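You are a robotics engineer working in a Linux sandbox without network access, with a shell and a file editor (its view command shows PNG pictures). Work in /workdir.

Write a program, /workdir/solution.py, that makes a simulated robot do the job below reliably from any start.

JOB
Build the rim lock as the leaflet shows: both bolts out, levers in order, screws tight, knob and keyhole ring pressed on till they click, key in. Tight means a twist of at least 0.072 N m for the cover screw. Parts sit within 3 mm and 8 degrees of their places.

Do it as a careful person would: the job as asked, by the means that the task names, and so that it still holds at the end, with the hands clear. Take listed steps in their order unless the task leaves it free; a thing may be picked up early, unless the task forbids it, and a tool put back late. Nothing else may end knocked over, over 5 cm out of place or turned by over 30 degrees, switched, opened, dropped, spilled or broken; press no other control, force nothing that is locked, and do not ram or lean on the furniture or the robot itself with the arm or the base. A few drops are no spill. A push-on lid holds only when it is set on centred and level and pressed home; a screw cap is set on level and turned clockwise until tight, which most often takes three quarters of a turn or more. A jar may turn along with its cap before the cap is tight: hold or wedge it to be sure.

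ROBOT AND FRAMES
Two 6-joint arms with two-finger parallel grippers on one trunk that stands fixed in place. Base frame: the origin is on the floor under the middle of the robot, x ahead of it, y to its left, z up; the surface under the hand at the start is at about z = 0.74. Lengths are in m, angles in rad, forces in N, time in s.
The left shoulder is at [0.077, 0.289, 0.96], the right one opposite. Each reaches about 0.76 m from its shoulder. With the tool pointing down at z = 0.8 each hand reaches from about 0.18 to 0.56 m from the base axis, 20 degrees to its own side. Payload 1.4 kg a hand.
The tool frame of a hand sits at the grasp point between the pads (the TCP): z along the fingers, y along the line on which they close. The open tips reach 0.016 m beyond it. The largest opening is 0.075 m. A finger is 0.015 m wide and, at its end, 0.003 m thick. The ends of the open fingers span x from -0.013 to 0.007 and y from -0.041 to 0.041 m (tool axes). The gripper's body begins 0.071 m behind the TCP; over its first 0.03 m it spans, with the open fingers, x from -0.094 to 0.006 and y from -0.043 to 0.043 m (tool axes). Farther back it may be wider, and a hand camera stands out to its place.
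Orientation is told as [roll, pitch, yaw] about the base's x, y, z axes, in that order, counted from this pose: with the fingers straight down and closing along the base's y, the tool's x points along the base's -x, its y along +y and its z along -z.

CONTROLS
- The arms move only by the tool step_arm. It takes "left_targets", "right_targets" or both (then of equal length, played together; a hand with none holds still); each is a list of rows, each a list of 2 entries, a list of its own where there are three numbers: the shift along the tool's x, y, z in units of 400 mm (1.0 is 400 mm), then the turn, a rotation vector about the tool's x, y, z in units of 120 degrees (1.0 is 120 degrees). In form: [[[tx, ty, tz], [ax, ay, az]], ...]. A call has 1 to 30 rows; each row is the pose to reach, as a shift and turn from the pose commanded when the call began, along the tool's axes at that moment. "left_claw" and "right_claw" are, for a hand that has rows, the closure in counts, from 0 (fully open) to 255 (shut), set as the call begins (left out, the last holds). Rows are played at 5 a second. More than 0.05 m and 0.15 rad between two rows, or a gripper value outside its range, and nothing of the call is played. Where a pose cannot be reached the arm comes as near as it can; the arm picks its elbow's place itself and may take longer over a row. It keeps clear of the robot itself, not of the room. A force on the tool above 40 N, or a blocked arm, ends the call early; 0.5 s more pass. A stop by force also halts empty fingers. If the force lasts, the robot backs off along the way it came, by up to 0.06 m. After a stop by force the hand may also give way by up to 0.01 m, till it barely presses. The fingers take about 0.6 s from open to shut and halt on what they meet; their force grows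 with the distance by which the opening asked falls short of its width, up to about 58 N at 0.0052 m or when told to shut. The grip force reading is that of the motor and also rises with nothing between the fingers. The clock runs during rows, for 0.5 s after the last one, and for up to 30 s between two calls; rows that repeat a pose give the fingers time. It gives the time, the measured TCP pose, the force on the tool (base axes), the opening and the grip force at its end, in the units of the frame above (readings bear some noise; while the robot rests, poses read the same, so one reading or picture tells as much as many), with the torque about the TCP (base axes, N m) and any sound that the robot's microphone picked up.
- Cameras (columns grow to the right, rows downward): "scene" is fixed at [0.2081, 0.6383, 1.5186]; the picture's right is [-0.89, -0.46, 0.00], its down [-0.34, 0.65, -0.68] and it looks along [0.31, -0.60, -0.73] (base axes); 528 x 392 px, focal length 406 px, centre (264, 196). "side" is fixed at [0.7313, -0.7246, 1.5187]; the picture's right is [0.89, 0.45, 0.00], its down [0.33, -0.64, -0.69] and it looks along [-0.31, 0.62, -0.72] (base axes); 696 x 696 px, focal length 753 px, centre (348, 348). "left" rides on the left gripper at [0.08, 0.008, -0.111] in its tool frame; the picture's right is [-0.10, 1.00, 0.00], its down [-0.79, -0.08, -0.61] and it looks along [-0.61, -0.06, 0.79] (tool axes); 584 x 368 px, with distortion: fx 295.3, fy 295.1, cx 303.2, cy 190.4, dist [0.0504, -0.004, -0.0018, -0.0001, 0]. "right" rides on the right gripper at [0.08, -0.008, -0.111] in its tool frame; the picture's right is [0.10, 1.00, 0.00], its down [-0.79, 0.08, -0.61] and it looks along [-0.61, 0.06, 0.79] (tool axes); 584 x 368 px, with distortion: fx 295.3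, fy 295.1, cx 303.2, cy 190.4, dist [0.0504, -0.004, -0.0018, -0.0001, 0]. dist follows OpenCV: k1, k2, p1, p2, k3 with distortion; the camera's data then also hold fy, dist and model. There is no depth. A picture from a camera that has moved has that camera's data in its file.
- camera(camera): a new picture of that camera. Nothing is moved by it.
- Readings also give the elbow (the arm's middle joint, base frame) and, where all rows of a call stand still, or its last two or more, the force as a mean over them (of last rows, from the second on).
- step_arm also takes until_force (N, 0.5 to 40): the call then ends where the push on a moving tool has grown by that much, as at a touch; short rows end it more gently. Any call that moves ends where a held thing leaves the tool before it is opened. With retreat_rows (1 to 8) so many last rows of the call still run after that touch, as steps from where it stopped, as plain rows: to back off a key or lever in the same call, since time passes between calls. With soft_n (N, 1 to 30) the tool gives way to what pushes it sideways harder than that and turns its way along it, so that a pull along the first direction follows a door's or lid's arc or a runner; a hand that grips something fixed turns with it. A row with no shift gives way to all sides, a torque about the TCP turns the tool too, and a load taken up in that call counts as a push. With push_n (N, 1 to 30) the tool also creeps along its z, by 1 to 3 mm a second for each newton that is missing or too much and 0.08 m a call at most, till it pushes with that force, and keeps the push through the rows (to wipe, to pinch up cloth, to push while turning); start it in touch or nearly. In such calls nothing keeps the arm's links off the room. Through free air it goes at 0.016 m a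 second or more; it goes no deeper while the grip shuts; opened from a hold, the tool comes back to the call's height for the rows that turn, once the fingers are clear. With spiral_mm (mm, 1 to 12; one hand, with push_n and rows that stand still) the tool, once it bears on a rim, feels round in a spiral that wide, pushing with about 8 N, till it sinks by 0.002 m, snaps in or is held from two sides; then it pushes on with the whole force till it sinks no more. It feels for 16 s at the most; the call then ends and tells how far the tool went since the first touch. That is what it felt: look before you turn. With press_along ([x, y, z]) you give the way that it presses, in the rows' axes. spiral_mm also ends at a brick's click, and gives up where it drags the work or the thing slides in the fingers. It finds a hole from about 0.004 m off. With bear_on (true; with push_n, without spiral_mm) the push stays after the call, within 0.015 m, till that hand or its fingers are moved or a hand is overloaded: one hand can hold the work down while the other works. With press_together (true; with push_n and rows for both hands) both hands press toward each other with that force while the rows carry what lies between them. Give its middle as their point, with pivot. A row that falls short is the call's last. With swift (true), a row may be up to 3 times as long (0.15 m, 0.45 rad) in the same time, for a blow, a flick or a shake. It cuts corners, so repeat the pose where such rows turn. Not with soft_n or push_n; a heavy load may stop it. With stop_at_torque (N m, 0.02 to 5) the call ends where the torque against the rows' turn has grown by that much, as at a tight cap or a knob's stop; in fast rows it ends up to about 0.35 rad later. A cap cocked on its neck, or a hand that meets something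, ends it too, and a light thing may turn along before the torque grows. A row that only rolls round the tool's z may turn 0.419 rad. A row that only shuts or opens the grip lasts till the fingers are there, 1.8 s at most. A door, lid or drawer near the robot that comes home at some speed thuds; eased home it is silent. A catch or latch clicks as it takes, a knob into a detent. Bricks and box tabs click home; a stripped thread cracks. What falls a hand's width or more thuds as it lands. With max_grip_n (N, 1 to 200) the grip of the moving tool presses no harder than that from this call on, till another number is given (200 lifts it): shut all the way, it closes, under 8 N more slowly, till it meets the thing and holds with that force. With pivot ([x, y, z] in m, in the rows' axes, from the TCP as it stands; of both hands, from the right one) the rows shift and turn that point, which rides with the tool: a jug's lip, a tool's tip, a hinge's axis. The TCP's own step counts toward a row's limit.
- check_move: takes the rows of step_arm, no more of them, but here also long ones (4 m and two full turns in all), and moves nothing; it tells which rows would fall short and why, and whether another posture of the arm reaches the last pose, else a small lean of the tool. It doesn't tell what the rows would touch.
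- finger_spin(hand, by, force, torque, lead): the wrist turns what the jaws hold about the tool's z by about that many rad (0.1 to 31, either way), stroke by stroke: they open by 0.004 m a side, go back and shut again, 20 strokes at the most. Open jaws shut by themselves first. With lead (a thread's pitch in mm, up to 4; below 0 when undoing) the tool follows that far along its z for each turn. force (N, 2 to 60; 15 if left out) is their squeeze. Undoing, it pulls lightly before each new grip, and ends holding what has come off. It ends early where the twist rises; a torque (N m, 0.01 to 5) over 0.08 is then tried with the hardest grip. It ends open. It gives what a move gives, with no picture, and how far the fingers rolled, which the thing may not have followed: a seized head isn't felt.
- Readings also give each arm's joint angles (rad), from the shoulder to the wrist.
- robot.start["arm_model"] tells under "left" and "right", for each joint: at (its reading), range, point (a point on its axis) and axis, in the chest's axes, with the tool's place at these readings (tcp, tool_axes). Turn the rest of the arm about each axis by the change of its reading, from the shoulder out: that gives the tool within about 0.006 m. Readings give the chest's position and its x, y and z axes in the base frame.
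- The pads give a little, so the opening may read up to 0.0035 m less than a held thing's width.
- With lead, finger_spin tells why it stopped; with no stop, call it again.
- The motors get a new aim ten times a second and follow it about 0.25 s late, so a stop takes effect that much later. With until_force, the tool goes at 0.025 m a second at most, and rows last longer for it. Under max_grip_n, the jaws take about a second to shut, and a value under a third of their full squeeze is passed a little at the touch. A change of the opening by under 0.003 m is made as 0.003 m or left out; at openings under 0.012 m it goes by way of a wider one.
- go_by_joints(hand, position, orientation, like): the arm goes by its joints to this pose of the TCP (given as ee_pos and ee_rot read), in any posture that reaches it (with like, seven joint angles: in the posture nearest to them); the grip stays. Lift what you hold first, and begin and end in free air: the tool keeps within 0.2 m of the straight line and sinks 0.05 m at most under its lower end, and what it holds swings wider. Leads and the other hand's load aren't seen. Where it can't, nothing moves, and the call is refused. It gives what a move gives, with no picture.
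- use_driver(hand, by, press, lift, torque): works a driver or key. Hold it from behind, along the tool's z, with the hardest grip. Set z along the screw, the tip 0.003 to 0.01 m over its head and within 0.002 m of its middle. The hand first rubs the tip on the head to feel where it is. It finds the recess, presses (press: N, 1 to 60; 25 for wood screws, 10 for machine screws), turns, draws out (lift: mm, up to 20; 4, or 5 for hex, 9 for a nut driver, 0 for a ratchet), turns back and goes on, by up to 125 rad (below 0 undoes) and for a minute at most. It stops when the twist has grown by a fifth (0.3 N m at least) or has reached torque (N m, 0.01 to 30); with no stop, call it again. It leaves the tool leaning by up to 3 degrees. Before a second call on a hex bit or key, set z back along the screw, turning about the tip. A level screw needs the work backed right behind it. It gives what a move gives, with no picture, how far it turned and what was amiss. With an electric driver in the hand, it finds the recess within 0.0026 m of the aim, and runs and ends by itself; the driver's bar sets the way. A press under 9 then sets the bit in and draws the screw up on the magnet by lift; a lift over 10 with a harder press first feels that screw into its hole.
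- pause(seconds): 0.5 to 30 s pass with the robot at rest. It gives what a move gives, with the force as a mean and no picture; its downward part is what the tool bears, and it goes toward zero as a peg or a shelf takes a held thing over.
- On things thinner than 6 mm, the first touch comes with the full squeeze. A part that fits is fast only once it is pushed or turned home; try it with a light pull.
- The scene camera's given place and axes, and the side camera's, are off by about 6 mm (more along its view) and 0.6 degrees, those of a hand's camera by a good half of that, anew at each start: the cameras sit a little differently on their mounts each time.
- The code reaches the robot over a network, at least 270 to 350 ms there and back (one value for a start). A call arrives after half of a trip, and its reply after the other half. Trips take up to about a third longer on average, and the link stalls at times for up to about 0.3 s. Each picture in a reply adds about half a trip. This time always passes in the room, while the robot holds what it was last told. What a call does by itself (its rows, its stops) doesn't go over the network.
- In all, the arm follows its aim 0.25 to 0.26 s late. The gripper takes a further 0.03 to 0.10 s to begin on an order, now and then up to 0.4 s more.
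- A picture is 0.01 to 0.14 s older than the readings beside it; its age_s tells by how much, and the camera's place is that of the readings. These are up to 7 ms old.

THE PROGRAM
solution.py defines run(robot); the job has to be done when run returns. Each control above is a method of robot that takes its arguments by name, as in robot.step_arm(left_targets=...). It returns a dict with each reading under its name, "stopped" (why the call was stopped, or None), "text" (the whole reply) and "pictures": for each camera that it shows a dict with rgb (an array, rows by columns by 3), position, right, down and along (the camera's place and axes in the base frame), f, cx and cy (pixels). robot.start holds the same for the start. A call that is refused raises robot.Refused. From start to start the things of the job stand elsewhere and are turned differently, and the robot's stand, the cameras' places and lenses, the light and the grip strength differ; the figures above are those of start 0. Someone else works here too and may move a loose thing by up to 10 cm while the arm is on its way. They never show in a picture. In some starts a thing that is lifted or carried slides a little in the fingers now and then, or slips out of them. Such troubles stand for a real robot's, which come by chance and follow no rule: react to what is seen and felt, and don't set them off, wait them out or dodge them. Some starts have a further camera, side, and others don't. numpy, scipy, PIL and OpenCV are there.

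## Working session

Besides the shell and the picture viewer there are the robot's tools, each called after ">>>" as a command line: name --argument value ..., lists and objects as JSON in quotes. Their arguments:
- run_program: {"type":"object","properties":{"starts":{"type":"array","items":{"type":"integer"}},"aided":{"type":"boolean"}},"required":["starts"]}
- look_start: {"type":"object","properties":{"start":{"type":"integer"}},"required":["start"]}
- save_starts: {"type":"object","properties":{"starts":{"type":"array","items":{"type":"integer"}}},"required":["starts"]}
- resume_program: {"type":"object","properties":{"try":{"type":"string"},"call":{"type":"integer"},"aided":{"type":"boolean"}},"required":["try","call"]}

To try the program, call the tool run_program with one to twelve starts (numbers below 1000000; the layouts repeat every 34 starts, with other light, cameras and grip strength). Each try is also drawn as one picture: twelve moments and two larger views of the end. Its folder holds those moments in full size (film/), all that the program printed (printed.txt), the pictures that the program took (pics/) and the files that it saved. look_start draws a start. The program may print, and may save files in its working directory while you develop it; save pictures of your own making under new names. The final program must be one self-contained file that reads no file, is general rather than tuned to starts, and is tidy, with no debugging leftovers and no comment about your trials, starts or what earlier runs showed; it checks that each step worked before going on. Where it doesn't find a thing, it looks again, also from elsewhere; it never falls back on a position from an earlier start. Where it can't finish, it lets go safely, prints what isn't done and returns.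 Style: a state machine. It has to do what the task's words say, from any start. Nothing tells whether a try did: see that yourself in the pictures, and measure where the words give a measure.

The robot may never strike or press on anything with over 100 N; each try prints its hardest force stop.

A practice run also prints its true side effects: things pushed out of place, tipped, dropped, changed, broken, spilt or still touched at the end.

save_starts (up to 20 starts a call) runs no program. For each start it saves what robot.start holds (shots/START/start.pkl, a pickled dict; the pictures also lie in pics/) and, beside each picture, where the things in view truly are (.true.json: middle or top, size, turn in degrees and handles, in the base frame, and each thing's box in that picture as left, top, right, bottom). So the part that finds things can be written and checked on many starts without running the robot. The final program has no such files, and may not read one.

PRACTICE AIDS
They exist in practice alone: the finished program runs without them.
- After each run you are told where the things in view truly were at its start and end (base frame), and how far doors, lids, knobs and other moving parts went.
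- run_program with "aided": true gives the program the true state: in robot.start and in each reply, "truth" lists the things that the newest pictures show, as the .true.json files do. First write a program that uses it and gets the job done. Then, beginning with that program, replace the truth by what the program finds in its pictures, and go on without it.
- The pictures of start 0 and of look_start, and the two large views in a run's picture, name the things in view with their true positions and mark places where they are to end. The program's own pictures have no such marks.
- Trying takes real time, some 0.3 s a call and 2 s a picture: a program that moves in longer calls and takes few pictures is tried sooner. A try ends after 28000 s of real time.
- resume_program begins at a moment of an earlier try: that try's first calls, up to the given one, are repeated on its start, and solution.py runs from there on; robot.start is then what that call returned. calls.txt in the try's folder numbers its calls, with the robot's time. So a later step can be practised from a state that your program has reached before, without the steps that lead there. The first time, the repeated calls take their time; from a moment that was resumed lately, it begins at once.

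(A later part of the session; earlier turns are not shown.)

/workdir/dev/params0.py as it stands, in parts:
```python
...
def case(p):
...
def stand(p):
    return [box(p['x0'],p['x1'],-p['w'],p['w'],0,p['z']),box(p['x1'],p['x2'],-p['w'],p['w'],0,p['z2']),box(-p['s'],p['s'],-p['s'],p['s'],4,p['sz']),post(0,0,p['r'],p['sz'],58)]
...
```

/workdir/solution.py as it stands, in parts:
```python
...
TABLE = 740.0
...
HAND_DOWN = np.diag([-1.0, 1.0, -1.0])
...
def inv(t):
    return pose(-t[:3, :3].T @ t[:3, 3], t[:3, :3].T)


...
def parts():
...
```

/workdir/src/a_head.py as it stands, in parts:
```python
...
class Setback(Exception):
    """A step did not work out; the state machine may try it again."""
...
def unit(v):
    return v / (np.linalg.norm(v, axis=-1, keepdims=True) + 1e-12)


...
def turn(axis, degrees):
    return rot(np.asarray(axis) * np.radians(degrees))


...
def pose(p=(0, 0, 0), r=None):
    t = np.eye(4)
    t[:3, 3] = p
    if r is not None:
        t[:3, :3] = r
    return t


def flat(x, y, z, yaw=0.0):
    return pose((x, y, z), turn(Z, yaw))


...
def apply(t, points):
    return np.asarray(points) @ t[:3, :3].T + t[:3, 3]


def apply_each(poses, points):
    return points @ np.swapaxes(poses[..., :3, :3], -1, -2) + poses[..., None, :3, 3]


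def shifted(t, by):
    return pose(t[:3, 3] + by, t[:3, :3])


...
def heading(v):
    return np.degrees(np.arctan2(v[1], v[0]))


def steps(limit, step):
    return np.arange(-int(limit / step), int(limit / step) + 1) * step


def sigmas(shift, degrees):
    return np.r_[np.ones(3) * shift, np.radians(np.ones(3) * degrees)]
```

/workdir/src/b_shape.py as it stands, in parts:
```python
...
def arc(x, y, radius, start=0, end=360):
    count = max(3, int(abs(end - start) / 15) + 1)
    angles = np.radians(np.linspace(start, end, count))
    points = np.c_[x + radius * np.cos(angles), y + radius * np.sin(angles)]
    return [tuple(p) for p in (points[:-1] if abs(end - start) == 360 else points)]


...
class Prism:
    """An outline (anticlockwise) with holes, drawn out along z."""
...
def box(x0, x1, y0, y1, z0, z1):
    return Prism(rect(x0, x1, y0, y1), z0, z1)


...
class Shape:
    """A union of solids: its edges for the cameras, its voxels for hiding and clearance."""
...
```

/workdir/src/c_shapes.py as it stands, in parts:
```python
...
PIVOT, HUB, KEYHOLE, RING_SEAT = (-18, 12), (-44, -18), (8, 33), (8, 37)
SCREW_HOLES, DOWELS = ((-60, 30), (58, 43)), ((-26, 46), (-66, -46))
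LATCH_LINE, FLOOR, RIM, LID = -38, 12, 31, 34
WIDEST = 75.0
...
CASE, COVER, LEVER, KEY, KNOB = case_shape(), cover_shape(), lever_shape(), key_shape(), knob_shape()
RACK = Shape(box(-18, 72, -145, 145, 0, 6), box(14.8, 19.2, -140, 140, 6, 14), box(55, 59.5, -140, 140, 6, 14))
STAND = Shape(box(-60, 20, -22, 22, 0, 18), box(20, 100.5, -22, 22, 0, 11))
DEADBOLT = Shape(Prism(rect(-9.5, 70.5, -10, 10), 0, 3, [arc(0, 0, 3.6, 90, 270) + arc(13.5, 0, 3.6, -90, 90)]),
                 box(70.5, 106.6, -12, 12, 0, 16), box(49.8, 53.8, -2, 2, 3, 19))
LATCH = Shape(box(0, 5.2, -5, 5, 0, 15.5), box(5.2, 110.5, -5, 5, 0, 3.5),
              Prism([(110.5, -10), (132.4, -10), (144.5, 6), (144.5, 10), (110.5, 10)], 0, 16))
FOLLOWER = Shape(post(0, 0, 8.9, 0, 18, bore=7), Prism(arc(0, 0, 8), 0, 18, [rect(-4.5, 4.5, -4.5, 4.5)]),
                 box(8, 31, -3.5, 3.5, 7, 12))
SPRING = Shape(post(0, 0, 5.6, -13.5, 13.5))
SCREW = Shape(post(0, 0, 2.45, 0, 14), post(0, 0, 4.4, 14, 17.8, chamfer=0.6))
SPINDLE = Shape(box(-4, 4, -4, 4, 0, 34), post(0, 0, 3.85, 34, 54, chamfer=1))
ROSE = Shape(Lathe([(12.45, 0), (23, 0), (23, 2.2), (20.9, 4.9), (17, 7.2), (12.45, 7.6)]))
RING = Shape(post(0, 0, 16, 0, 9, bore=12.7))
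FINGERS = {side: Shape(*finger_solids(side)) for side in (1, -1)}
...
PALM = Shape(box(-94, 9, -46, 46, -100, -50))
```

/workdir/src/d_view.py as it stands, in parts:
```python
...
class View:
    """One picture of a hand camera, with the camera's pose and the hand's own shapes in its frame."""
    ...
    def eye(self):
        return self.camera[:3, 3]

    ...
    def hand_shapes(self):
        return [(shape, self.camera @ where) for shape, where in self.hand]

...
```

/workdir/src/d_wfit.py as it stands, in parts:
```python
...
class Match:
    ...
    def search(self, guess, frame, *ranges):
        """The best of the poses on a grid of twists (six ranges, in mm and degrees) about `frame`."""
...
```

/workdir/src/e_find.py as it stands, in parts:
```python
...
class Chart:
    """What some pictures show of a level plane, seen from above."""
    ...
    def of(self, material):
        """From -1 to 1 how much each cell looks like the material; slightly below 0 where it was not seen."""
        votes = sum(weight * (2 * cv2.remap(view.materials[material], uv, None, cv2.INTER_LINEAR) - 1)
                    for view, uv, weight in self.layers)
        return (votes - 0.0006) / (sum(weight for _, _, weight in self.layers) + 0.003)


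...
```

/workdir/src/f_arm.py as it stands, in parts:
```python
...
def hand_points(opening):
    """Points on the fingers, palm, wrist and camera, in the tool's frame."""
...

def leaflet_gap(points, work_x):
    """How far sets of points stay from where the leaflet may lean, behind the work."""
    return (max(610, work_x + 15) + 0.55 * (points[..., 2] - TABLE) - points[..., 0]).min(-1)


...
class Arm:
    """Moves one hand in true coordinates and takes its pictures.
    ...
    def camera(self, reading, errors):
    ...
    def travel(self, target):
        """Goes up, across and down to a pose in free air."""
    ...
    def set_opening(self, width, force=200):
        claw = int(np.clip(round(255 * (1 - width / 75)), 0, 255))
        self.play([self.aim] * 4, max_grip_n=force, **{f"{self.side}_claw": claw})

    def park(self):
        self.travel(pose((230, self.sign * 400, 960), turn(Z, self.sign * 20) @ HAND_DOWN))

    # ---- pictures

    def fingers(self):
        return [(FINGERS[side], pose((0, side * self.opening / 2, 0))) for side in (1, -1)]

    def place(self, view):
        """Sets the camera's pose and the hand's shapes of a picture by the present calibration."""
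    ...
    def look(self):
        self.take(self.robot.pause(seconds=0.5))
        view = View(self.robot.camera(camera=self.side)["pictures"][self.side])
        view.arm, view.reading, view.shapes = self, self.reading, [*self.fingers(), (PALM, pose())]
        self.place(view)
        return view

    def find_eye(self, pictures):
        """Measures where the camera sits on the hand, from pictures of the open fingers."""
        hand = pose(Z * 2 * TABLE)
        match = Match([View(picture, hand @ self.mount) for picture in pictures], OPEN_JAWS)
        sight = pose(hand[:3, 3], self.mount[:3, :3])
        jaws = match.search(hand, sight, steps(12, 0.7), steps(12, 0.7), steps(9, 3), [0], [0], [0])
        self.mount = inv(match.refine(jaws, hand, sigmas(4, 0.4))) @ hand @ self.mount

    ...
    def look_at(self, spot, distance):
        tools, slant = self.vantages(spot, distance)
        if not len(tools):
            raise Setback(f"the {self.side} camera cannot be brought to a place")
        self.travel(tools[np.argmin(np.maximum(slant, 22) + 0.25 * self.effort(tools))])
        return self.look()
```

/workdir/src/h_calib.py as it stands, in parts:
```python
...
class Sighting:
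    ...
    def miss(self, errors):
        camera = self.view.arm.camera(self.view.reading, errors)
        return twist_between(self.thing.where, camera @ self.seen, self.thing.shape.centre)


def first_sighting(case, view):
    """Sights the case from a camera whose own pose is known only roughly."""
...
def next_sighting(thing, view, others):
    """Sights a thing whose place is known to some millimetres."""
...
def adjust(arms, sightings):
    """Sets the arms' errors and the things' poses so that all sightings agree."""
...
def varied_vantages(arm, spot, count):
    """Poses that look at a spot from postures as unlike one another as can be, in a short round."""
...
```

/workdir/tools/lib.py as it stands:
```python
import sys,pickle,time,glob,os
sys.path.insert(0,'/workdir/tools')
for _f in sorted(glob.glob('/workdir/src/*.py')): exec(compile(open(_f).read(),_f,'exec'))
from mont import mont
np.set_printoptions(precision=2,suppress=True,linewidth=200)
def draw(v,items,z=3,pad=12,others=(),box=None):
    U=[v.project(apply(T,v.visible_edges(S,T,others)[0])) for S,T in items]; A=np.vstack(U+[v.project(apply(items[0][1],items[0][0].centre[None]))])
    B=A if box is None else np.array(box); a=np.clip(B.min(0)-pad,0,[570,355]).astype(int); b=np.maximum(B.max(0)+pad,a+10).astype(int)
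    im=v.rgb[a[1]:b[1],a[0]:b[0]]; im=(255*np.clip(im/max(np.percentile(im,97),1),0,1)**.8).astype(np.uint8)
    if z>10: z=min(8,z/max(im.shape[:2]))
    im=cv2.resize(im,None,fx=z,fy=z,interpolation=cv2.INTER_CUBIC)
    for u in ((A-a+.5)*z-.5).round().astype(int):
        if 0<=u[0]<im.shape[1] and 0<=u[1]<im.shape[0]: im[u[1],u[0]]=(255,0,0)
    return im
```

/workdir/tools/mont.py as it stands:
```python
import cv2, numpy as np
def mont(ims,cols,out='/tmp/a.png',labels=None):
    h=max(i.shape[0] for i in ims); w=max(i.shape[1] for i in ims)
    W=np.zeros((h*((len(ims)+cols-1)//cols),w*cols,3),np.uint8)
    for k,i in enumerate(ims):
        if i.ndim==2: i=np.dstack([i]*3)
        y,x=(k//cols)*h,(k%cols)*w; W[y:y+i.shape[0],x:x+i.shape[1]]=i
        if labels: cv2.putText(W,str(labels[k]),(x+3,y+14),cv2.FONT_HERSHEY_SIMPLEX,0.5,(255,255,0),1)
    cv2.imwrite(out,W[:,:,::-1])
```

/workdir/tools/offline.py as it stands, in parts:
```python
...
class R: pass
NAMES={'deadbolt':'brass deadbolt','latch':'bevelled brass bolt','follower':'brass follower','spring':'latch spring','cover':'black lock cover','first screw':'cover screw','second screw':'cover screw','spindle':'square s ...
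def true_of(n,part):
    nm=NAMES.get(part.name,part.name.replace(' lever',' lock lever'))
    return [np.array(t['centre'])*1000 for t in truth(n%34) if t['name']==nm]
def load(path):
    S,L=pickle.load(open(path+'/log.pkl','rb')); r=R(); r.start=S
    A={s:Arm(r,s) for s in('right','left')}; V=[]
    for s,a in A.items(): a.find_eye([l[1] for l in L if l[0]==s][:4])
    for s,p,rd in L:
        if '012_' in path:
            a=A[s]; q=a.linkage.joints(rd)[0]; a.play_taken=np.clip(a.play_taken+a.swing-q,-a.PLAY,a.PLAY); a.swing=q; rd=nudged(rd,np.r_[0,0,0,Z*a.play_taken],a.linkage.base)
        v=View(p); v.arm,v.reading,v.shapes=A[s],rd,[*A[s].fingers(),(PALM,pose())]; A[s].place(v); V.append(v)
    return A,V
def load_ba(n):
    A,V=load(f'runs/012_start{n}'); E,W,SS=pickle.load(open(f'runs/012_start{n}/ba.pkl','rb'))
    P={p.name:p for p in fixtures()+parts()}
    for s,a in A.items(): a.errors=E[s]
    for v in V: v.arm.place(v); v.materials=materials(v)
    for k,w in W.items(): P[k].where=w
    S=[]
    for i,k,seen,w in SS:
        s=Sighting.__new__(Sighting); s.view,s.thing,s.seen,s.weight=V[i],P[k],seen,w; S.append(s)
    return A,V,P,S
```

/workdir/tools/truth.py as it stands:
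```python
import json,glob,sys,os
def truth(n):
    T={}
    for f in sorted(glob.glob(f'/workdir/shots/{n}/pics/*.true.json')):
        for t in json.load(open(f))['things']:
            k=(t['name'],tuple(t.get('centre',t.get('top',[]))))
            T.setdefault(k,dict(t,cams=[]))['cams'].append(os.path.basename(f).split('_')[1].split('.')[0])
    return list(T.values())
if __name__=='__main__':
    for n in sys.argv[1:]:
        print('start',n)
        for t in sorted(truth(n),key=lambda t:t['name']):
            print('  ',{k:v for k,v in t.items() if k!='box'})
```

```bash
cd /workdir && cat > src/g_parts.py <<'E'


# ---------------------------------------------------------------- the parts and how to hold them

PAD = np.array([(x, 0, z) for z in np.arange(16, -12, -0.25) for x in np.arange(-27, 5.2, 0.25)
                if x >= -6.8 - (16 - z) * 0.735])
TILTS = steps(52.5, 7.5)
SPINS = [flat(0, 0, 0, yaw) for yaw in range(0, 360, 15)]


@dataclass
class Grip:
    tool: np.ndarray    # the tool's pose in the part's frame
    width: float
    cost: float
    final: bool         # the part can be put home in this grip


def pinches(point, across, width, beyond, cost=0.0, final=True, down=-Z, tilts=TILTS, leans=(0,)):
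    """Grips that close along `across` on a point, with the fingertips that far beyond it."""
    grips = []
    for tilt in tilts:
        r = turn(Y, tilt)
        depths = PAD @ r[2]
        spot = PAD[np.abs(depths - depths.max() + beyond) < 0.2].mean(0)
        for y, lean in itertools.product((across, -across), leans):
            axes = np.c_[np.cross(y, down), y, down] @ turn(X, lean)
            deeper = axes[:, 2] * width / 2 * abs(np.sin(np.radians(lean)))
            grips.append(Grip(pose(point + deeper - axes @ r @ spot, axes @ r), width,
                              cost + (lean / 8) ** 2, final and not lean))
    return grips


def round_about(point, width, beyond, yaws, cost=0.0):
    return [grip for yaw in yaws for grip in pinches(point, turn(Z, yaw) @ X, width, beyond, cost)]


def lying(shape, rotation=np.eye(3), height=0.0):
    """The pose in which a shape, so turned, rests with its middle over the origin."""
    corners = np.vstack(shape.corners) @ rotation.T
    low, high = corners.min(0), corners.max(0)
    return pose((*-(low + high)[:2] / 2, height - low[2]), rotation)


@dataclass(eq=False)
class Thing:
    """Something on the bench, and how to know it in a picture."""
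    name: str
    shape: Shape
    colour: str
    rests: list = None          # poses in which it may lie, the likeliest first
    mark: Shape = None          # the piece of it that has the colour, if not all
    ground: str = "table"       # what is seen round that piece; None for anything else
    cue: str = "shade"
    rock: float = 0.0           # mm and degrees by which it may lie off its resting pose
    twins: list = None          # turns that leave it as it was
    where: np.ndarray = None

    def __post_init__(self):
        self.rests = self.rests or [lying(self.shape)]
        self.twins = np.array(self.twins or [pose()])

    @property
    def middle(self):
        return apply(self.where, self.shape.centre)

    @property
    def looseness(self):
        """The spread of its pose, in base axes, about a fair guess of where it lies."""
        return sigmas((5, 5, self.rock or 0.3), (self.rock or 0.2, self.rock or 0.2, 8))

    def at_rest(self, where):
        """The resting pose that is nearest to a fitted one."""
        if self.rock:
            return where
        rest = min(self.rests, key=lambda r: np.linalg.norm((r[2] - where[2] + (0, 0, 0, TABLE)) * (50, 50, 50, 1)))
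        turned = where[:3, :3] @ rest[:3, :3].T
        place = flat(0, 0, TABLE, heading(turned[:2, 0] + turned[1::-1, 1] * (1, -1))) @ rest
        return shifted(place, (apply(where, self.shape.centre) - apply(place, self.shape.centre)) * (1, 1, 0))

    def is_round(self, where):
        return len(self.twins) == len(SPINS) and abs(where[2, 2]) > 0.9


@dataclass(eq=False)
class Part(Thing):
    """A piece of the lock, and how it goes in."""
    home: np.ndarray = None     # its pose in the case's frame
    entry: float = 0.0          # how far above its home it begins to be guided
    drop: float = 1.0           # how far above its home it may be let go
    grips: list = None
    finish: str = None          # "screw" or "press", if it has to be made fast
    dismissed: list = field(default_factory=list)
    fitted: bool = False


def fixtures():
    return (Thing("case", CASE, "dark", [pose()], mark=Shape(box(-75, 75, -56, 56, 8, RIM)), ground="warm"),
            Thing("lever rack", RACK, "warm"), Thing("spindle stand", STAND, "warm"))


def works():
    """The parts that go into the case, in the leaflet's order."""
    yield Part("deadbolt", DEADBOLT, "warm", home=pose((*PIVOT, FLOOR)), entry=19,
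               grips=pinches((78, 0, 9), Y, 24, 3) + pinches((101, 0, 10), Y, 24, 2, 1)
               + pinches((88.5, 0, 10), X, 36.1, 4, 0.3))
    tail = Shape(Prism(arc(0, 0, 9.5, 98, 262) + [(31, -13.8), (31, 10), (20.3, 12.3)], 0, 3))
    by_edges = pinches((42, 0, 1.5), Y, 28, 2.7, leans=steps(15, 5))
    for k, colour in enumerate(("red", "yellow", "green", "blue", "white")):
        yield Part(f"{colour} lever", LEVER, colour, [lying(LEVER, height=14), lying(LEVER)], tail, None,
                   home=pose((*PIVOT, 15 + 3 * k)), entry=16 - 3 * k, drop=1.5,
                   grips=by_edges + pinches((42, 0, 1.5), Y, 28, 1.5, 0.5))
    yield Part("latch", LATCH, "warm", home=pose((-56, LATCH_LINE, FLOOR)), entry=19,
               grips=pinches((66, 0, 1.8), Y, 10, 1.8, 0.5) + pinches((127.5, 7, 11), X, 34, 2.5, 0.5)
               + pinches((119, 0, 9), Y, 20, 4, final=False))
    yield Part("follower", FOLLOWER, "warm", home=flat(*HUB, FLOOR, -90), entry=9,
               grips=round_about((0, 0, 15.3), 17.8, 2.7, range(0, 180, 15), 0.4)
               + round_about((0, 0, 13), 17.8, 4, range(60, 121, 15)))
    yield Part("spring", SPRING, "steel", [lying(SPRING, turn(Y, 90), 0.4)], cue="tint",
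               twins=[pose(), pose(r=turn(X, 180))], home=pose((40.3, LATCH_LINE, 21.5), turn(Y, 90)), entry=12.5, drop=2.5,
               grips=pinches((0, 0, 0), Y, 12, 3.5, down=X) + pinches((0, 0, 0), Z, 27, 3.5, 1, False, down=X))


def trim():
    """The cover and what goes onto it, in the leaflet's order."""
    yield Part("cover", COVER, "dark", [lying(COVER, height=8)], rock=12, home=pose((0, 0, RIM)), entry=4.3,
               grips=[grip for off in steps(45, 15) for grip in round_about((*HUB, 9), 23.8, 5, [22 + off], (off / 35) ** 2)])
    level = turn(X, 79.5) @ -Z
    by_head = (pinches((0, 0, 15.9), X, 8.8, 3.5, tilts=[0]) + pinches((0, 0, 15.9), X, 8.8, 4, 1, down=level)
               + pinches((0, 0, 6.5), X, 4.9, 2.7, 0.5, False, down=level)
               + pinches((0, 0, 8.9), Z, 17.8, 3.3, 2, False, down=Y))
    for name, hole in zip(("first", "second"), SCREW_HOLES):
        yield Part(f"{name} screw", SCREW, "steel", [lying(SCREW, turn(X, -79.5))], cue="tint", twins=SPINS,
                   home=pose((*hole, LID - 14)), entry=14, drop=10, grips=by_head, finish="screw")
    yield Part("spindle", SPINDLE, "steel", twins=SPINS[::6], home=flat(*HUB, FLOOR), entry=33.5,
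               grips=round_about((0, 0, 47), 7.7, 7, range(0, 90, 15)))
    yield Part("rose", ROSE, "warm", twins=SPINS, home=pose((*HUB, LID)), entry=11.5, grips=pinches((0, 0, 1.2), X, 46, 1.2))
    yield Part("keyhole ring", RING, "warm", twins=SPINS, home=pose((*RING_SEAT, LID)), entry=4.2,
               grips=pinches((0, 0, 5.5), X, 32, 3.5), finish="press")
    yield Part("knob", KNOB, "white", twins=SPINS, home=pose((*HUB, 45.5)), entry=20.5,
               grips=pinches((0, 0, 32.3), X, 48.8, 10), finish="press")
    level = turn(X, 97) @ -Z
    yield Part("key", KEY, "steel", [lying(KEY, turn(X, -97))], cue="tint", home=pose((*KEYHOLE, FLOOR)), entry=26,
               grips=pinches((0, 0, 38), X, 6, 4, 0, False, down=level, leans=steps(30, 10))
               + pinches((0, 0, 76), Y, 3.6, 13) + pinches((0, 0, 73.5), X, 32, 7, 0.5))
E
cat > src/i_bench.py <<'E'


# ---------------------------------------------------------------- what is known of the bench

class Bench:
    """The things on the bench, where they are, and the pictures that tell so."""
    ROUNDS = (((260, 350), (260, 50), (460, 50), (650, 70), (670, 350), (470, 350)),
              ((250, 470), (230, 190), (380, 200), (560, 200), (730, 210), (590, 470), (400, 480)))

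    def __init__(self, arms):
        self.arms = arms
        self.case, self.rack, self.stand = fixtures()
        self.parts = [*works(), *trim()]
        self.named = {part.name: part for part in self.parts}
        self.views = []
        self.vacated = []
        self.rounds = 0
        self.clutter = None

    def others(self, *things):
        return [(other.shape, other.where) for other in (self.case, self.rack, self.stand, *self.parts)
                if other.where is not None and other not in things]

    def use(self, arm):
        """Gets the other arm out of the way of this one."""
        for other in self.arms:
            if other is not arm:
                other.park()
        return arm

    # ---- surveying

    def look_round(self):
        """Takes pictures of the whole bench, each time from other places than the time before."""
        views = []
        for arm in self.arms:
            self.use(arm).set_opening(WIDEST)
            views += [arm.look_at(np.array([x, arm.sign * y, TABLE]), 340) for x, y in self.ROUNDS[self.rounds % 2]]
        self.rounds += 1
        return views

    def calibrate(self, sightings):
        adjust(self.arms, sightings)
        for view in self.views:
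            view.arm.place(view)

    def survey(self):
        """Finds the case, measures the arms against it, and then finds everything else."""
        self.views += self.look_round()
        for arm in self.arms:
            own = [view for view in self.views if view.arm is arm]
            arm.find_eye([view.picture for view in own[:4]])
            for view in own:
                arm.place(view)
        sightings = list(filter(None, (first_sighting(self.case, view) for view in self.views)))
        if not sightings:
            raise Setback("the lock case was not found")
        surest = max(sightings, key=lambda sighting: np.linalg.det(sighting.weight))
        self.case.where = surest.view.camera @ surest.seen
        self.calibrate(sightings)
        for arm in self.arms[::-1]:
            for tool in varied_vantages(self.use(arm), self.case.middle, 6):
                arm.travel(tool)
                self.views.append(arm.look())
                sightings += filter(None, [first_sighting(self.case, self.views[-1])])
        self.calibrate(sightings)
        plain = [part for part in self.parts if part.colour != "steel"]
        things = [self.rack, self.stand, *sorted(plain, key=lambda part: -part.shape.radius)]
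        for _ in range(2):
            for thing in things:
                self.locate(thing, self.views)
            self.calibrate([sighting for thing in (self.case, *things) if thing.where is not None
                            for view in self.views if (sighting := next_sighting(thing, view, self.others(thing)))])
        for part in sorted(set(self.parts) - set(plain), key=lambda part: (-part.shape.radius, part.name)):
            self.locate(part, self.views)
        self.clutter = Clutter(self.views, self.others())

    def locate(self, thing, views, ghosts=()):
        """Looks for a thing in some pictures, and tells whether it was found."""
        if thing.shape is SPINDLE and self.stand.where is not None:
            thing.where = shifted(self.stand.where, Z * 4)
            return True
        for rest in thing.rests:
            bottom = TABLE + apply(rest, np.vstack(thing.shape.corners))[:, 2].min()
            known = [(shape, where) for shape, where in [*self.others(thing), *ghosts]
                     if shape is not RACK or bottom < TABLE + 10]
            for likelihood, where, *_ in search(thing, rest, views, known, 5 if thing.cue == "tint" else 2):
                middle = apply(where, thing.shape.centre)
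                if likelihood > 0.08 and all(np.linalg.norm(middle - d) > 12 for d in getattr(thing, "dismissed", ())):
                    thing.where = where
                    return True
        thing.where = None
        return False


class Clutter:
    """Where the table bears something that is none of the known things."""
    HEIGHT = 28

    def __init__(self, views, known):
        chart = Chart(views, TABLE + 5, known)
        taken = ndimage.binary_opening(chart.of("table") < -0.5, np.ones((4, 4)))
        self.low, self.distances = chart.low, ndimage.distance_transform_edt(~taken) * Chart.CELL

    def gap(self, points):
        cells = np.clip(np.rint((points[..., :2] - self.low) / Chart.CELL), 0, np.array(self.distances.shape) - 1)
        return np.maximum(self.distances[tuple(np.moveaxis(cells.astype(int), -1, 0))],
                          points[..., 2] - TABLE - self.HEIGHT)
E
cat > src/j_plan.py <<'E'


# ---------------------------------------------------------------- choosing hands and grips

SLACK, RELEASE = 8.0, 3.5
HAND = hand_points(0)
SPREAD = hand_points(1) - HAND
MARGIN = np.clip(-HAND[:, 2] - 10, 0, 35) / 5


def way_in(tools):
    """The direction from which the open hand comes to a thing that lies on the bench."""
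    return unit(Z - 2 * tools[..., :3, 2])


def moved(tools, by):
    tools = tools.copy()
    tools[..., :3, 3] += by
    return tools


def hand_at(tools, openings):
    return apply_each(tools, HAND + SPREAD * np.asarray(openings)[..., None, None])


def gaps(points, things):
    """The least distance of each point from some things."""
    least = np.full(points.shape[:-1], float(Shape.REACH))
    for shape, where in things:
        near = ((points - apply(where, shape.centre)) ** 2).sum(-1) < (shape.radius + Shape.REACH) ** 2
        least[near] = np.minimum(least[near], shape.gap(apply(inv(where), points[near])))
    return least


@dataclass
class Plan:
    """A hand takes a part and puts it home, or sets it down at `stop`, or holds it out there for the other."""
    cost: float
    arm: Arm
    grip: Grip
    stop: np.ndarray = None
    taker: Arm = None
    taker_grip: Grip = None


class Planner:
    """Weighs all grips of a part by reach and clearance, for each hand and each way to its home."""
    RELAY, HANDOVER = 3.0, 3.5
    MEETING = np.array([330.0, 0.0, TABLE + 190])

    def __init__(self, bench, part):
        self.bench, self.part = bench, part
        self.grips = [Grip(twin @ g.tool, g.width, g.cost, g.final) for twin in part.twins for g in part.grips]
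        self.tools, self.widths, self.own, final = (np.array([getattr(g, key) for g in self.grips])
                                                    for key in ("tool", "width", "cost", "final"))
        self.own += part.shunned(self.tools)
        self.others = bench.others(part)
        fingers = hand_at(self.tools, self.widths + SLACK)
        self.own[(part.shape.gap(fingers) - MARGIN).min(1) < 1] = np.inf
        self.home = {arm: np.where(final, self.home_costs(arm, self.tools, self.widths), np.inf)
                     .reshape(len(part.twins), -1).min(0)[np.arange(len(final)) % len(part.grips)]
                     for arm in bench.arms}

    def reach_costs(self, arm, tools, rise):
        leeway = np.minimum(arm.leeway(tools), arm.leeway(moved(tools, rise)))
        return np.where(leeway > 2, 5 / np.maximum(leeway, 1) + 2.5 * (1 + tools[..., 2, 2]), np.inf)

    def costs(self, arm, tools, openings, rise):
        """The cost of each pose of the hand, which comes to it from `rise` away."""
        costs = self.reach_costs(arm, tools, rise)
        ok = np.isfinite(costs)
        points = hand_at(tools[ok], openings[ok])
        free = ((points[..., 2] - MARGIN).min(1) > TABLE - 0.3) & (leaflet_gap(points, tools[ok, 0, 3]) > 0)
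        ok[ok], points = free, points[free]
        rise = np.broadcast_to(rise, (len(tools), 3))[ok, None]
        room = np.min([(gaps(points + share * rise, self.others) - MARGIN).min(1) for share in (0, 0.2, 0.5)], axis=0)
        cluttered = (self.bench.clutter.gap(points) < MARGIN + 1).mean(1)
        costs[ok] += np.where(room > 0, np.maximum(3 - room, 0) ** 2 / 4, np.inf) + 4 * np.sqrt(cluttered)
        return np.where(ok, costs, np.inf)

    def home_costs(self, arm, tools, widths):
        home = shifted(self.bench.case.where @ self.part.home, Z * self.part.drop)
        return self.costs(arm, home @ tools, widths + RELEASE, Z * (self.part.entry + 15))

    def pick_costs(self, arm, where, among=slice(None)):
        tools = where @ self.tools[among]
        return self.costs(arm, tools, self.widths[among] + SLACK, 45 * way_in(tools)) + self.own[among]

    def handovers(self, arm, among):
        """For each of some grips, the best plan that passes the part on to the other hand."""
        taker = next(other for other in self.bench.arms if other is not arm)
        onward = self.home[taker] + self.own
        takes = spread_out(self.tools, onward, 40)
        attitudes = Rotation.random(700, random_state=0).as_matrix()
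        stops = np.array([pose(self.MEETING - r @ self.part.shape.centre, r) for r in attitudes])
        give, take = (self.reach_costs(a, t := stops[:, None] @ self.tools[k], -45 * t[..., :3, 2])
                      + 3 * np.maximum(a.sign * t[..., 1, 2] + 0.4, 0) for a, k in ((arm, among), (taker, takes)))
        plans = []
        for column, g in enumerate(among):
            giver = [(shape, self.tools[g] @ where) for shape, where in hand_shapes(self.widths[g] + SLACK)]
            room = np.min([(gaps(hand_at(self.tools[takes] @ pose(-Z * back), self.widths[takes] + SLACK), giver)
                            - MARGIN).min(1, initial=99) for back in (0, 15)], axis=0)
            total = give[:, column, None] + take + onward[takes] + np.where(room > 0.5, 2 / np.maximum(room, 0.5), np.inf)
            if np.isfinite(total).any():
                stop, t = np.unravel_index(total.argmin(), total.shape)
                plans.append(Plan(total.min() + self.HANDOVER, arm, self.grips[g], stops[stop], taker, self.grips[takes[t]]))
            else:
                plans.append(Plan(np.inf, arm, self.grips[g]))
        return plans

    def without_stop(self, picks):
        """The best plan in which the part does not touch the bench again."""
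        plans = []
        for arm, costs in picks.items():
            g = np.argmin(costs + self.home[arm])
            plans.append(Plan(costs[g] + self.home[arm][g], arm, self.grips[g]))
        return min(plans, key=lambda plan: plan.cost)

    def with_handover(self, picks):
        plans = []
        for arm, costs in picks.items():
            among = spread_out(self.tools, costs, 25)
            for g, plan in zip(among, self.handovers(arm, among)):
                plan.cost += costs[g]
                plans.append(plan)
        return min(plans, key=lambda plan: plan.cost, default=Plan(np.inf, None, None))

    def free_places(self):
        """Resting poses on the table with room all round."""
        rest = min(self.part.rests, key=lambda r: r[2, 3]) if not self.part.rock else lying(self.part.shape)
        yaws = [0] if self.part.is_round(rest) else range(0, 360, 30)
        places = np.array([flat(x, y, TABLE, yaw + (x + y) % 2 * 15) @ rest for x in range(230, 520, 25)
                           for y in range(-400, 401, 25) for yaw in yaws])
        points = apply_each(places, self.part.shape.skin[::len(self.part.shape.skin) // 60 + 1])
        room = np.minimum(gaps(points, self.others), self.bench.clutter.gap(points)).min(1)
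        elsewhere = np.linalg.norm(apply_each(places, self.part.shape.centre[None])[:, 0] - self.part.middle, axis=1)
        return places[(room > 11) & (elsewhere > 0)]

    def with_relay(self, picks, onward):
        """The best plan that sets the part down where a hand can take it better."""
        places = self.free_places()
        places = places[np.random.default_rng(0).permutation(len(places))[:600]]
        firsts = {arm: spread_out(self.tools, costs, 30) for arm, costs in picks.items()}
        seconds = {arm: spread_out(self.tools, costs + self.own, 40) for arm, costs in onward.items()}
        rough = sum(np.min([(self.reach_costs(arm, places[:, None] @ self.tools[among], 45 * Z) + costs[arm][among])
                            .min(1, initial=np.inf) for arm, among in side.items()], axis=0)
                    for side, costs in ((firsts, picks), (seconds, onward)))
        best = Plan(np.inf, None, None)
        for place in places[np.argsort(rough)[:25]]:
            again = min((self.pick_costs(arm, place, among) + onward[arm][among]).min(initial=np.inf)
                        for arm, among in seconds.items())
            for arm, among in firsts.items():
                falls = np.maximum(TABLE - hand_at(place @ self.tools[among], self.widths[among])[..., 2].min(1), 0)
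                tools = moved(place @ self.tools[among], falls[:, None] * Z)
                total = (picks[arm][among] + self.costs(arm, tools, self.widths[among] + SLACK, 45 * Z)
                         + falls / 4 + again + self.RELAY)
                if total.min(initial=np.inf) < best.cost:
                    k = total.argmin()
                    best = Plan(total[k], arm, self.grips[among[k]], shifted(place, falls[k] * Z))
        return best

    def best(self):
        picks = {arm: self.pick_costs(arm, self.part.where) for arm in self.bench.arms}
        plan = self.without_stop(picks)
        if plan.cost > self.RELAY + 1.5:
            plan = min(plan, self.with_relay(picks, self.home), key=lambda p: p.cost)
        if plan.cost > self.HANDOVER + 3:
            plan = min(plan, self.with_handover(picks), key=lambda p: p.cost)
        if not np.isfinite(plan.cost):
            onward = {}
            for arm in self.bench.arms:
                among = spread_out(self.tools, self.own + 10 * (1 + (self.part.rests[0] @ self.tools)[:, 2, 2]), 25)
                onward[arm] = np.full(len(self.grips), np.inf)
                onward[arm][among] = [p.cost for p in self.handovers(arm, among)]
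            plan = self.with_relay(picks, onward)
        if not np.isfinite(plan.cost):
            raise Setback(f"no hand can bring the {self.part.name} home from where it lies")
        return plan


def spread_out(tools, costs, count):
    """Indices of up to so many cheap grips that differ in their attitudes."""
    costs, chosen = costs.copy(), []
    while len(chosen) < count and np.isfinite(costs).any():
        chosen.append(costs.argmin())
        likeness = (tools[:, :3, :3] * tools[chosen[-1], :3, :3]).sum((1, 2))
        costs += np.exp((likeness - 3) * 8)
        costs[chosen[-1]] = np.inf
    return np.array(chosen, int)
E
python - <<'E'
s=open('/workdir/src/f_arm.py').read()
s=s.replace('''    def fingers(self):
        return [(FINGERS[side], pose((0, side * self.opening / 2, 0))) for side in (1, -1)]

''','')
s=s.replace("[*self.fingers(), (PALM, pose())]","hand_shapes(self.opening)")
s=s.replace('''def leaflet_gap(''','''def hand_shapes(opening):
    return [(FINGERS[side], pose((0, side * opening / 2, 0))) for side in (1, -1)] + [(PALM, pose())]


def leaflet_gap(''')
s=s.replace("(max(610, work_x + 15) + 0.55","(np.maximum(610, work_x + 15)[..., None] + 0.55")
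s=s.replace('''    def park(self):
        self.travel(pose((230, self.sign * 400, 960), turn(Z, self.sign * 20) @ HAND_DOWN))
''','''    def park(self):
        rest = pose((230, self.sign * 400, 960), turn(Z, self.sign * 20) @ HAND_DOWN)
        if np.linalg.norm((self.tool - rest)[:3, 3]) > 40:
            self.travel(rest)
''')
open('/workdir/src/f_arm.py','w').write(s)
s=open('/workdir/src/g_parts.py').read()
s=s.replace('''    fitted: bool = False
''','''    failed_grips: list = field(default_factory=list)
    fitted: bool = False

    def shunned(self, tools):
        """An extra cost on the grips that are like one that has failed."""
        return sum(np.exp(((tools[:, :3, :3] * t[:3, :3]).sum((1, 2)) - 3) * 4) for t in self.failed_grips)
''')
open('/workdir/src/g_parts.py','w').write(s)
s=open('/workdir/tools/offline.py').read()
s=s.replace("[*A[s].fingers(),(PALM,pose())]","hand_shapes(75)").replace("fixtures()+parts()","[*fixtures(),*works(),*trim()]")
open('/workdir/tools/offline.py','w').write(s)
E
cat > /tmp/t2.py <<'E'
import sys; sys.path.insert(0,'/workdir/tools')
from offline import *
for n in map(int,sys.argv[1:]):
    t=time.time(); A,V=load(f'runs/012_start{n}'); arms=list(A.values()); B=Bench(arms); B.views=V; case=B.case
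    S=[s for v in V if (s:=first_sighting(case,v))]
    case.where=S[0].view.camera@S[0].seen; B.calibrate(S)
    plain = [part for part in B.parts if part.colour != "steel"]
    things = [B.rack, B.stand, *sorted(plain, key=lambda part: -part.shape.radius)]
    for it in range(2):
        for th in things: B.locate(th,V)
        found=[p for p in (case,*things) if p.where is not None]
        S=[s for p in found for v in V if (s:=next_sighting(p,v,B.others(p)))]
        B.calibrate(S)
        M=np.array([s.miss(s.view.arm.errors) for s in S]); lat=[np.linalg.norm(np.cross(m[:3],unit(apply(s.thing.where,s.thing.shape.centre)-s.view.eye))) for m,s in zip(M,S)]
        E=np.array([(*(c:=apply(p.where,p.shape.centre)),*(c-true_of(n,p)[0])) for p in found if true_of(n,p)])
        Aa=np.zeros((2*len(E),3)); Aa[::2,0]=1; Aa[1::2,1]=1; Aa[::2,2]=-E[:,1]; Aa[1::2,2]=E[:,0]; b=E[:,3:5].ravel(); g=np.linalg.lstsq(Aa,b,rcond=None)[0]
        print(n,len(found),len(S),'lat',np.percentile(lat,[50,90]),'chi',np.percentile([m@s.weight@m for m,s in zip(M,S)],[50,90]),'mean err',E[:,3:].mean(0),'yaw %.2f resid %.2f'%(np.degrees(g[2]),(b-Aa@g).std()),round(time.time()-t))
    for p in sorted(set(B.parts) - set(plain), key=lambda part: (-part.shape.radius, part.name)):
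        B.locate(p,V); print('   ',p.name,None if p.where is None else (min((p.middle-x for x in true_of(n,p)),key=np.linalg.norm)-E[:,3:].mean(0)).round(1))
    print('   yaws',{p.name:round(heading(p.where[:,0])-[t['yaw'] for t in truth(n) if t['name']==NAMES.get(p.name,'red lock lever')][0])%360 for p in B.parts if p.name in('deadbolt','latch','follower','cover','red lever','spindle')})
    pickle.dump(({s:a.errors for s,a in A.items()},{p.name:p.where for p in (case,B.rack,B.stand,*B.parts)},[]),open(f'runs/012_start{n}/ba.pkl','wb'))
E
export OMP_NUM_THREADS=1 OPENBLAS_NUM_THREADS=1; python /tmp/t2.py 0 12 >/tmp/o1 & python /tmp/t2.py 15 22; wait; cat /tmp/o1
```

```text
15 15 132 lat [0.39 0.98] chi [1.43 4.2 ] mean err [-5.47 -2.9   0.2 ] yaw -0.23 resid 0.25 68
15 15 133 lat [0.4  0.78] chi [1.25 3.05] mean err [-5.56 -2.82  0.17] yaw -0.21 resid 0.25 101
    key [-1.1 -0.7  0.8]
    spindle [ 0.8 -0.7 -0.2]
    spring [-1.5 -1.1  0.2]
    first screw [-1.7 -0.5  0.6]
    second screw [  13.  -353.3    1.6]
   yaws {'deadbolt': 180, 'red lever': 180, 'latch': 180, 'follower': 89, 'cover': 180, 'spindle': 179}
22 15 136 lat [0.38 0.81] chi [1.25 2.73] mean err [2.47 9.84 0.19] yaw 1.20 resid 0.54 70
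22 15 134 lat [0.39 0.78] chi [1.17 2.64] mean err [ 2.52 10.25  0.19] yaw 1.25 resid 0.53 102
    key [-2.3 -3.6  1.9]
    spindle [-6.   2.3 -0.2]
    spring [ 5.3  2.  -0.3]
    first screw [-4.4  2.6 -0.4]
    second screw [-2.7  0.6  0.2]
   yaws {'deadbolt': 181, 'red lever': 181, 'latch': 181, 'follower': 92, 'cover': 182, 'spindle': 181}
0 15 131 lat [0.39 0.85] chi [1.5  4.27] mean err [ 1.29 -2.55  0.21] yaw -0.11 resid 0.64 69
0 15 130 lat [0.42 0.96] chi [1.47 3.86] mean err [ 1.47 -1.95  0.21] yaw -0.03 resid 0.64 102
    key [ 0.5 -1.   0.9]
    spindle [ 0.2 -0.4 -0.4]
    spring [ 0.5  0.8 -0. ]
    first screw [-1.5 -1.1  0.4]
    second screw [ 1.  -0.   0.4]
   yaws {'deadbolt': 180, 'red lever': 180, 'latch': 180, 'follower': 91, 'cover': 181, 'spindle': 180}
12 15 162 lat [0.52 1.1 ] chi [1.42 4.4 ] mean err [-3.26  3.28  0.19] yaw 0.62 resid 0.23 69
12 15 164 lat [0.48 1.07] chi [1.31 3.8 ] mean err [-2.77  4.73  0.2 ] yaw 0.81 resid 0.24 101
    key [-4.5  2.2  0.9]
    spindle [-4.   2.1 -0.1]
    spring [ 2.5  0.8 -0. ]
    first screw [-2.4 -2.   0.1]
    second screw [-2.7 -1.1 -0.1]
   yaws {'deadbolt': 181, 'red lever': 182, 'latch': 180, 'follower': 91, 'cover': 180, 'spindle': 181}
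```

```bash
cd /workdir && cat > /tmp/t.py <<'E'
import sys; sys.path.insert(0,'/workdir/tools')
from offline import *
out={}
for n in range(34):
    S=pickle.load(open(f'shots/{n}/start.pkl','rb')); r=R(); r.start=S; case=fixtures()[0]; res=[]
    for s in('right','left'):
        a=Arm(r,s); v=View(S['pictures'][s]); v.arm,v.reading,v.shapes=a,a.reading,hand_shapes(75); a.place(v)
        x=first_sighting(case,v)
        if x: res.append(v.camera@x.seen)
    if res:
        W=res[0]; out[n]=(W[0,3],W[1,3],heading(W[:,0]))
    print(n,np.round(out.get(n,[]),0),end='; ')
pickle.dump(out,open('dev/cases.pkl','wb'))
E
python /tmp/t.py
```

```text
0 [ 469. -145.   87.]; 1 [ 460. -100.   91.]; 2 [414. -96.  87.]; 3 [ 420. -156.   89.]; 4 [365. -54.  89.]; 5 [455. -89.  94.]; 6 [ 474. -195.   88.]; 7 [ 426. -140.   88.]; 8 [453.  -3.  91.]; 9 [ 463. -102.   92.]; 10 [472. -85.  89.]; 11 [ 466. -151.   89.]; 12 [ 517. -210.   85.]; 13 [466.   1.  90.]; 14 [422. -36.  94.]; 15 [416. -88.  91.]; 16 [401.  15.  93.]; 17 [ 425. -150.   94.]; 18 [ 526. -191.   90.]; 19 [ 410. -204.   90.]; 20 [355. -48.  90.]; 21 [ 411. -209.   92.]; 22 [458. -54.  92.]; 23 [547. -82.  -2.]; 24 [378. -93.  92.]; 25 [404. -41.  88.]; 26 [ 470. -200.   90.]; 27 [474. -79.  93.]; 28 [518. -84.  93.]; 29 []; 30 [507. -89.  92.]; 31 [411.  -7.  89.]; 32 [358.  20.  95.]; 33 [408. -94.  88.]; 
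```

```bash
cd /workdir && cat > /tmp/t.py <<'E'
import sys; sys.path.insert(0,'/workdir/tools')
from lib import *
ims=[]
for n in (23,29):
    S=pickle.load(open(f'shots/{n}/start.pkl','rb'))['pictures']
    ims+=[S['right']['rgb'],S['scene']['rgb']]
mont(ims,2)
E
python /tmp/t.py
```

```text
(no output)
```

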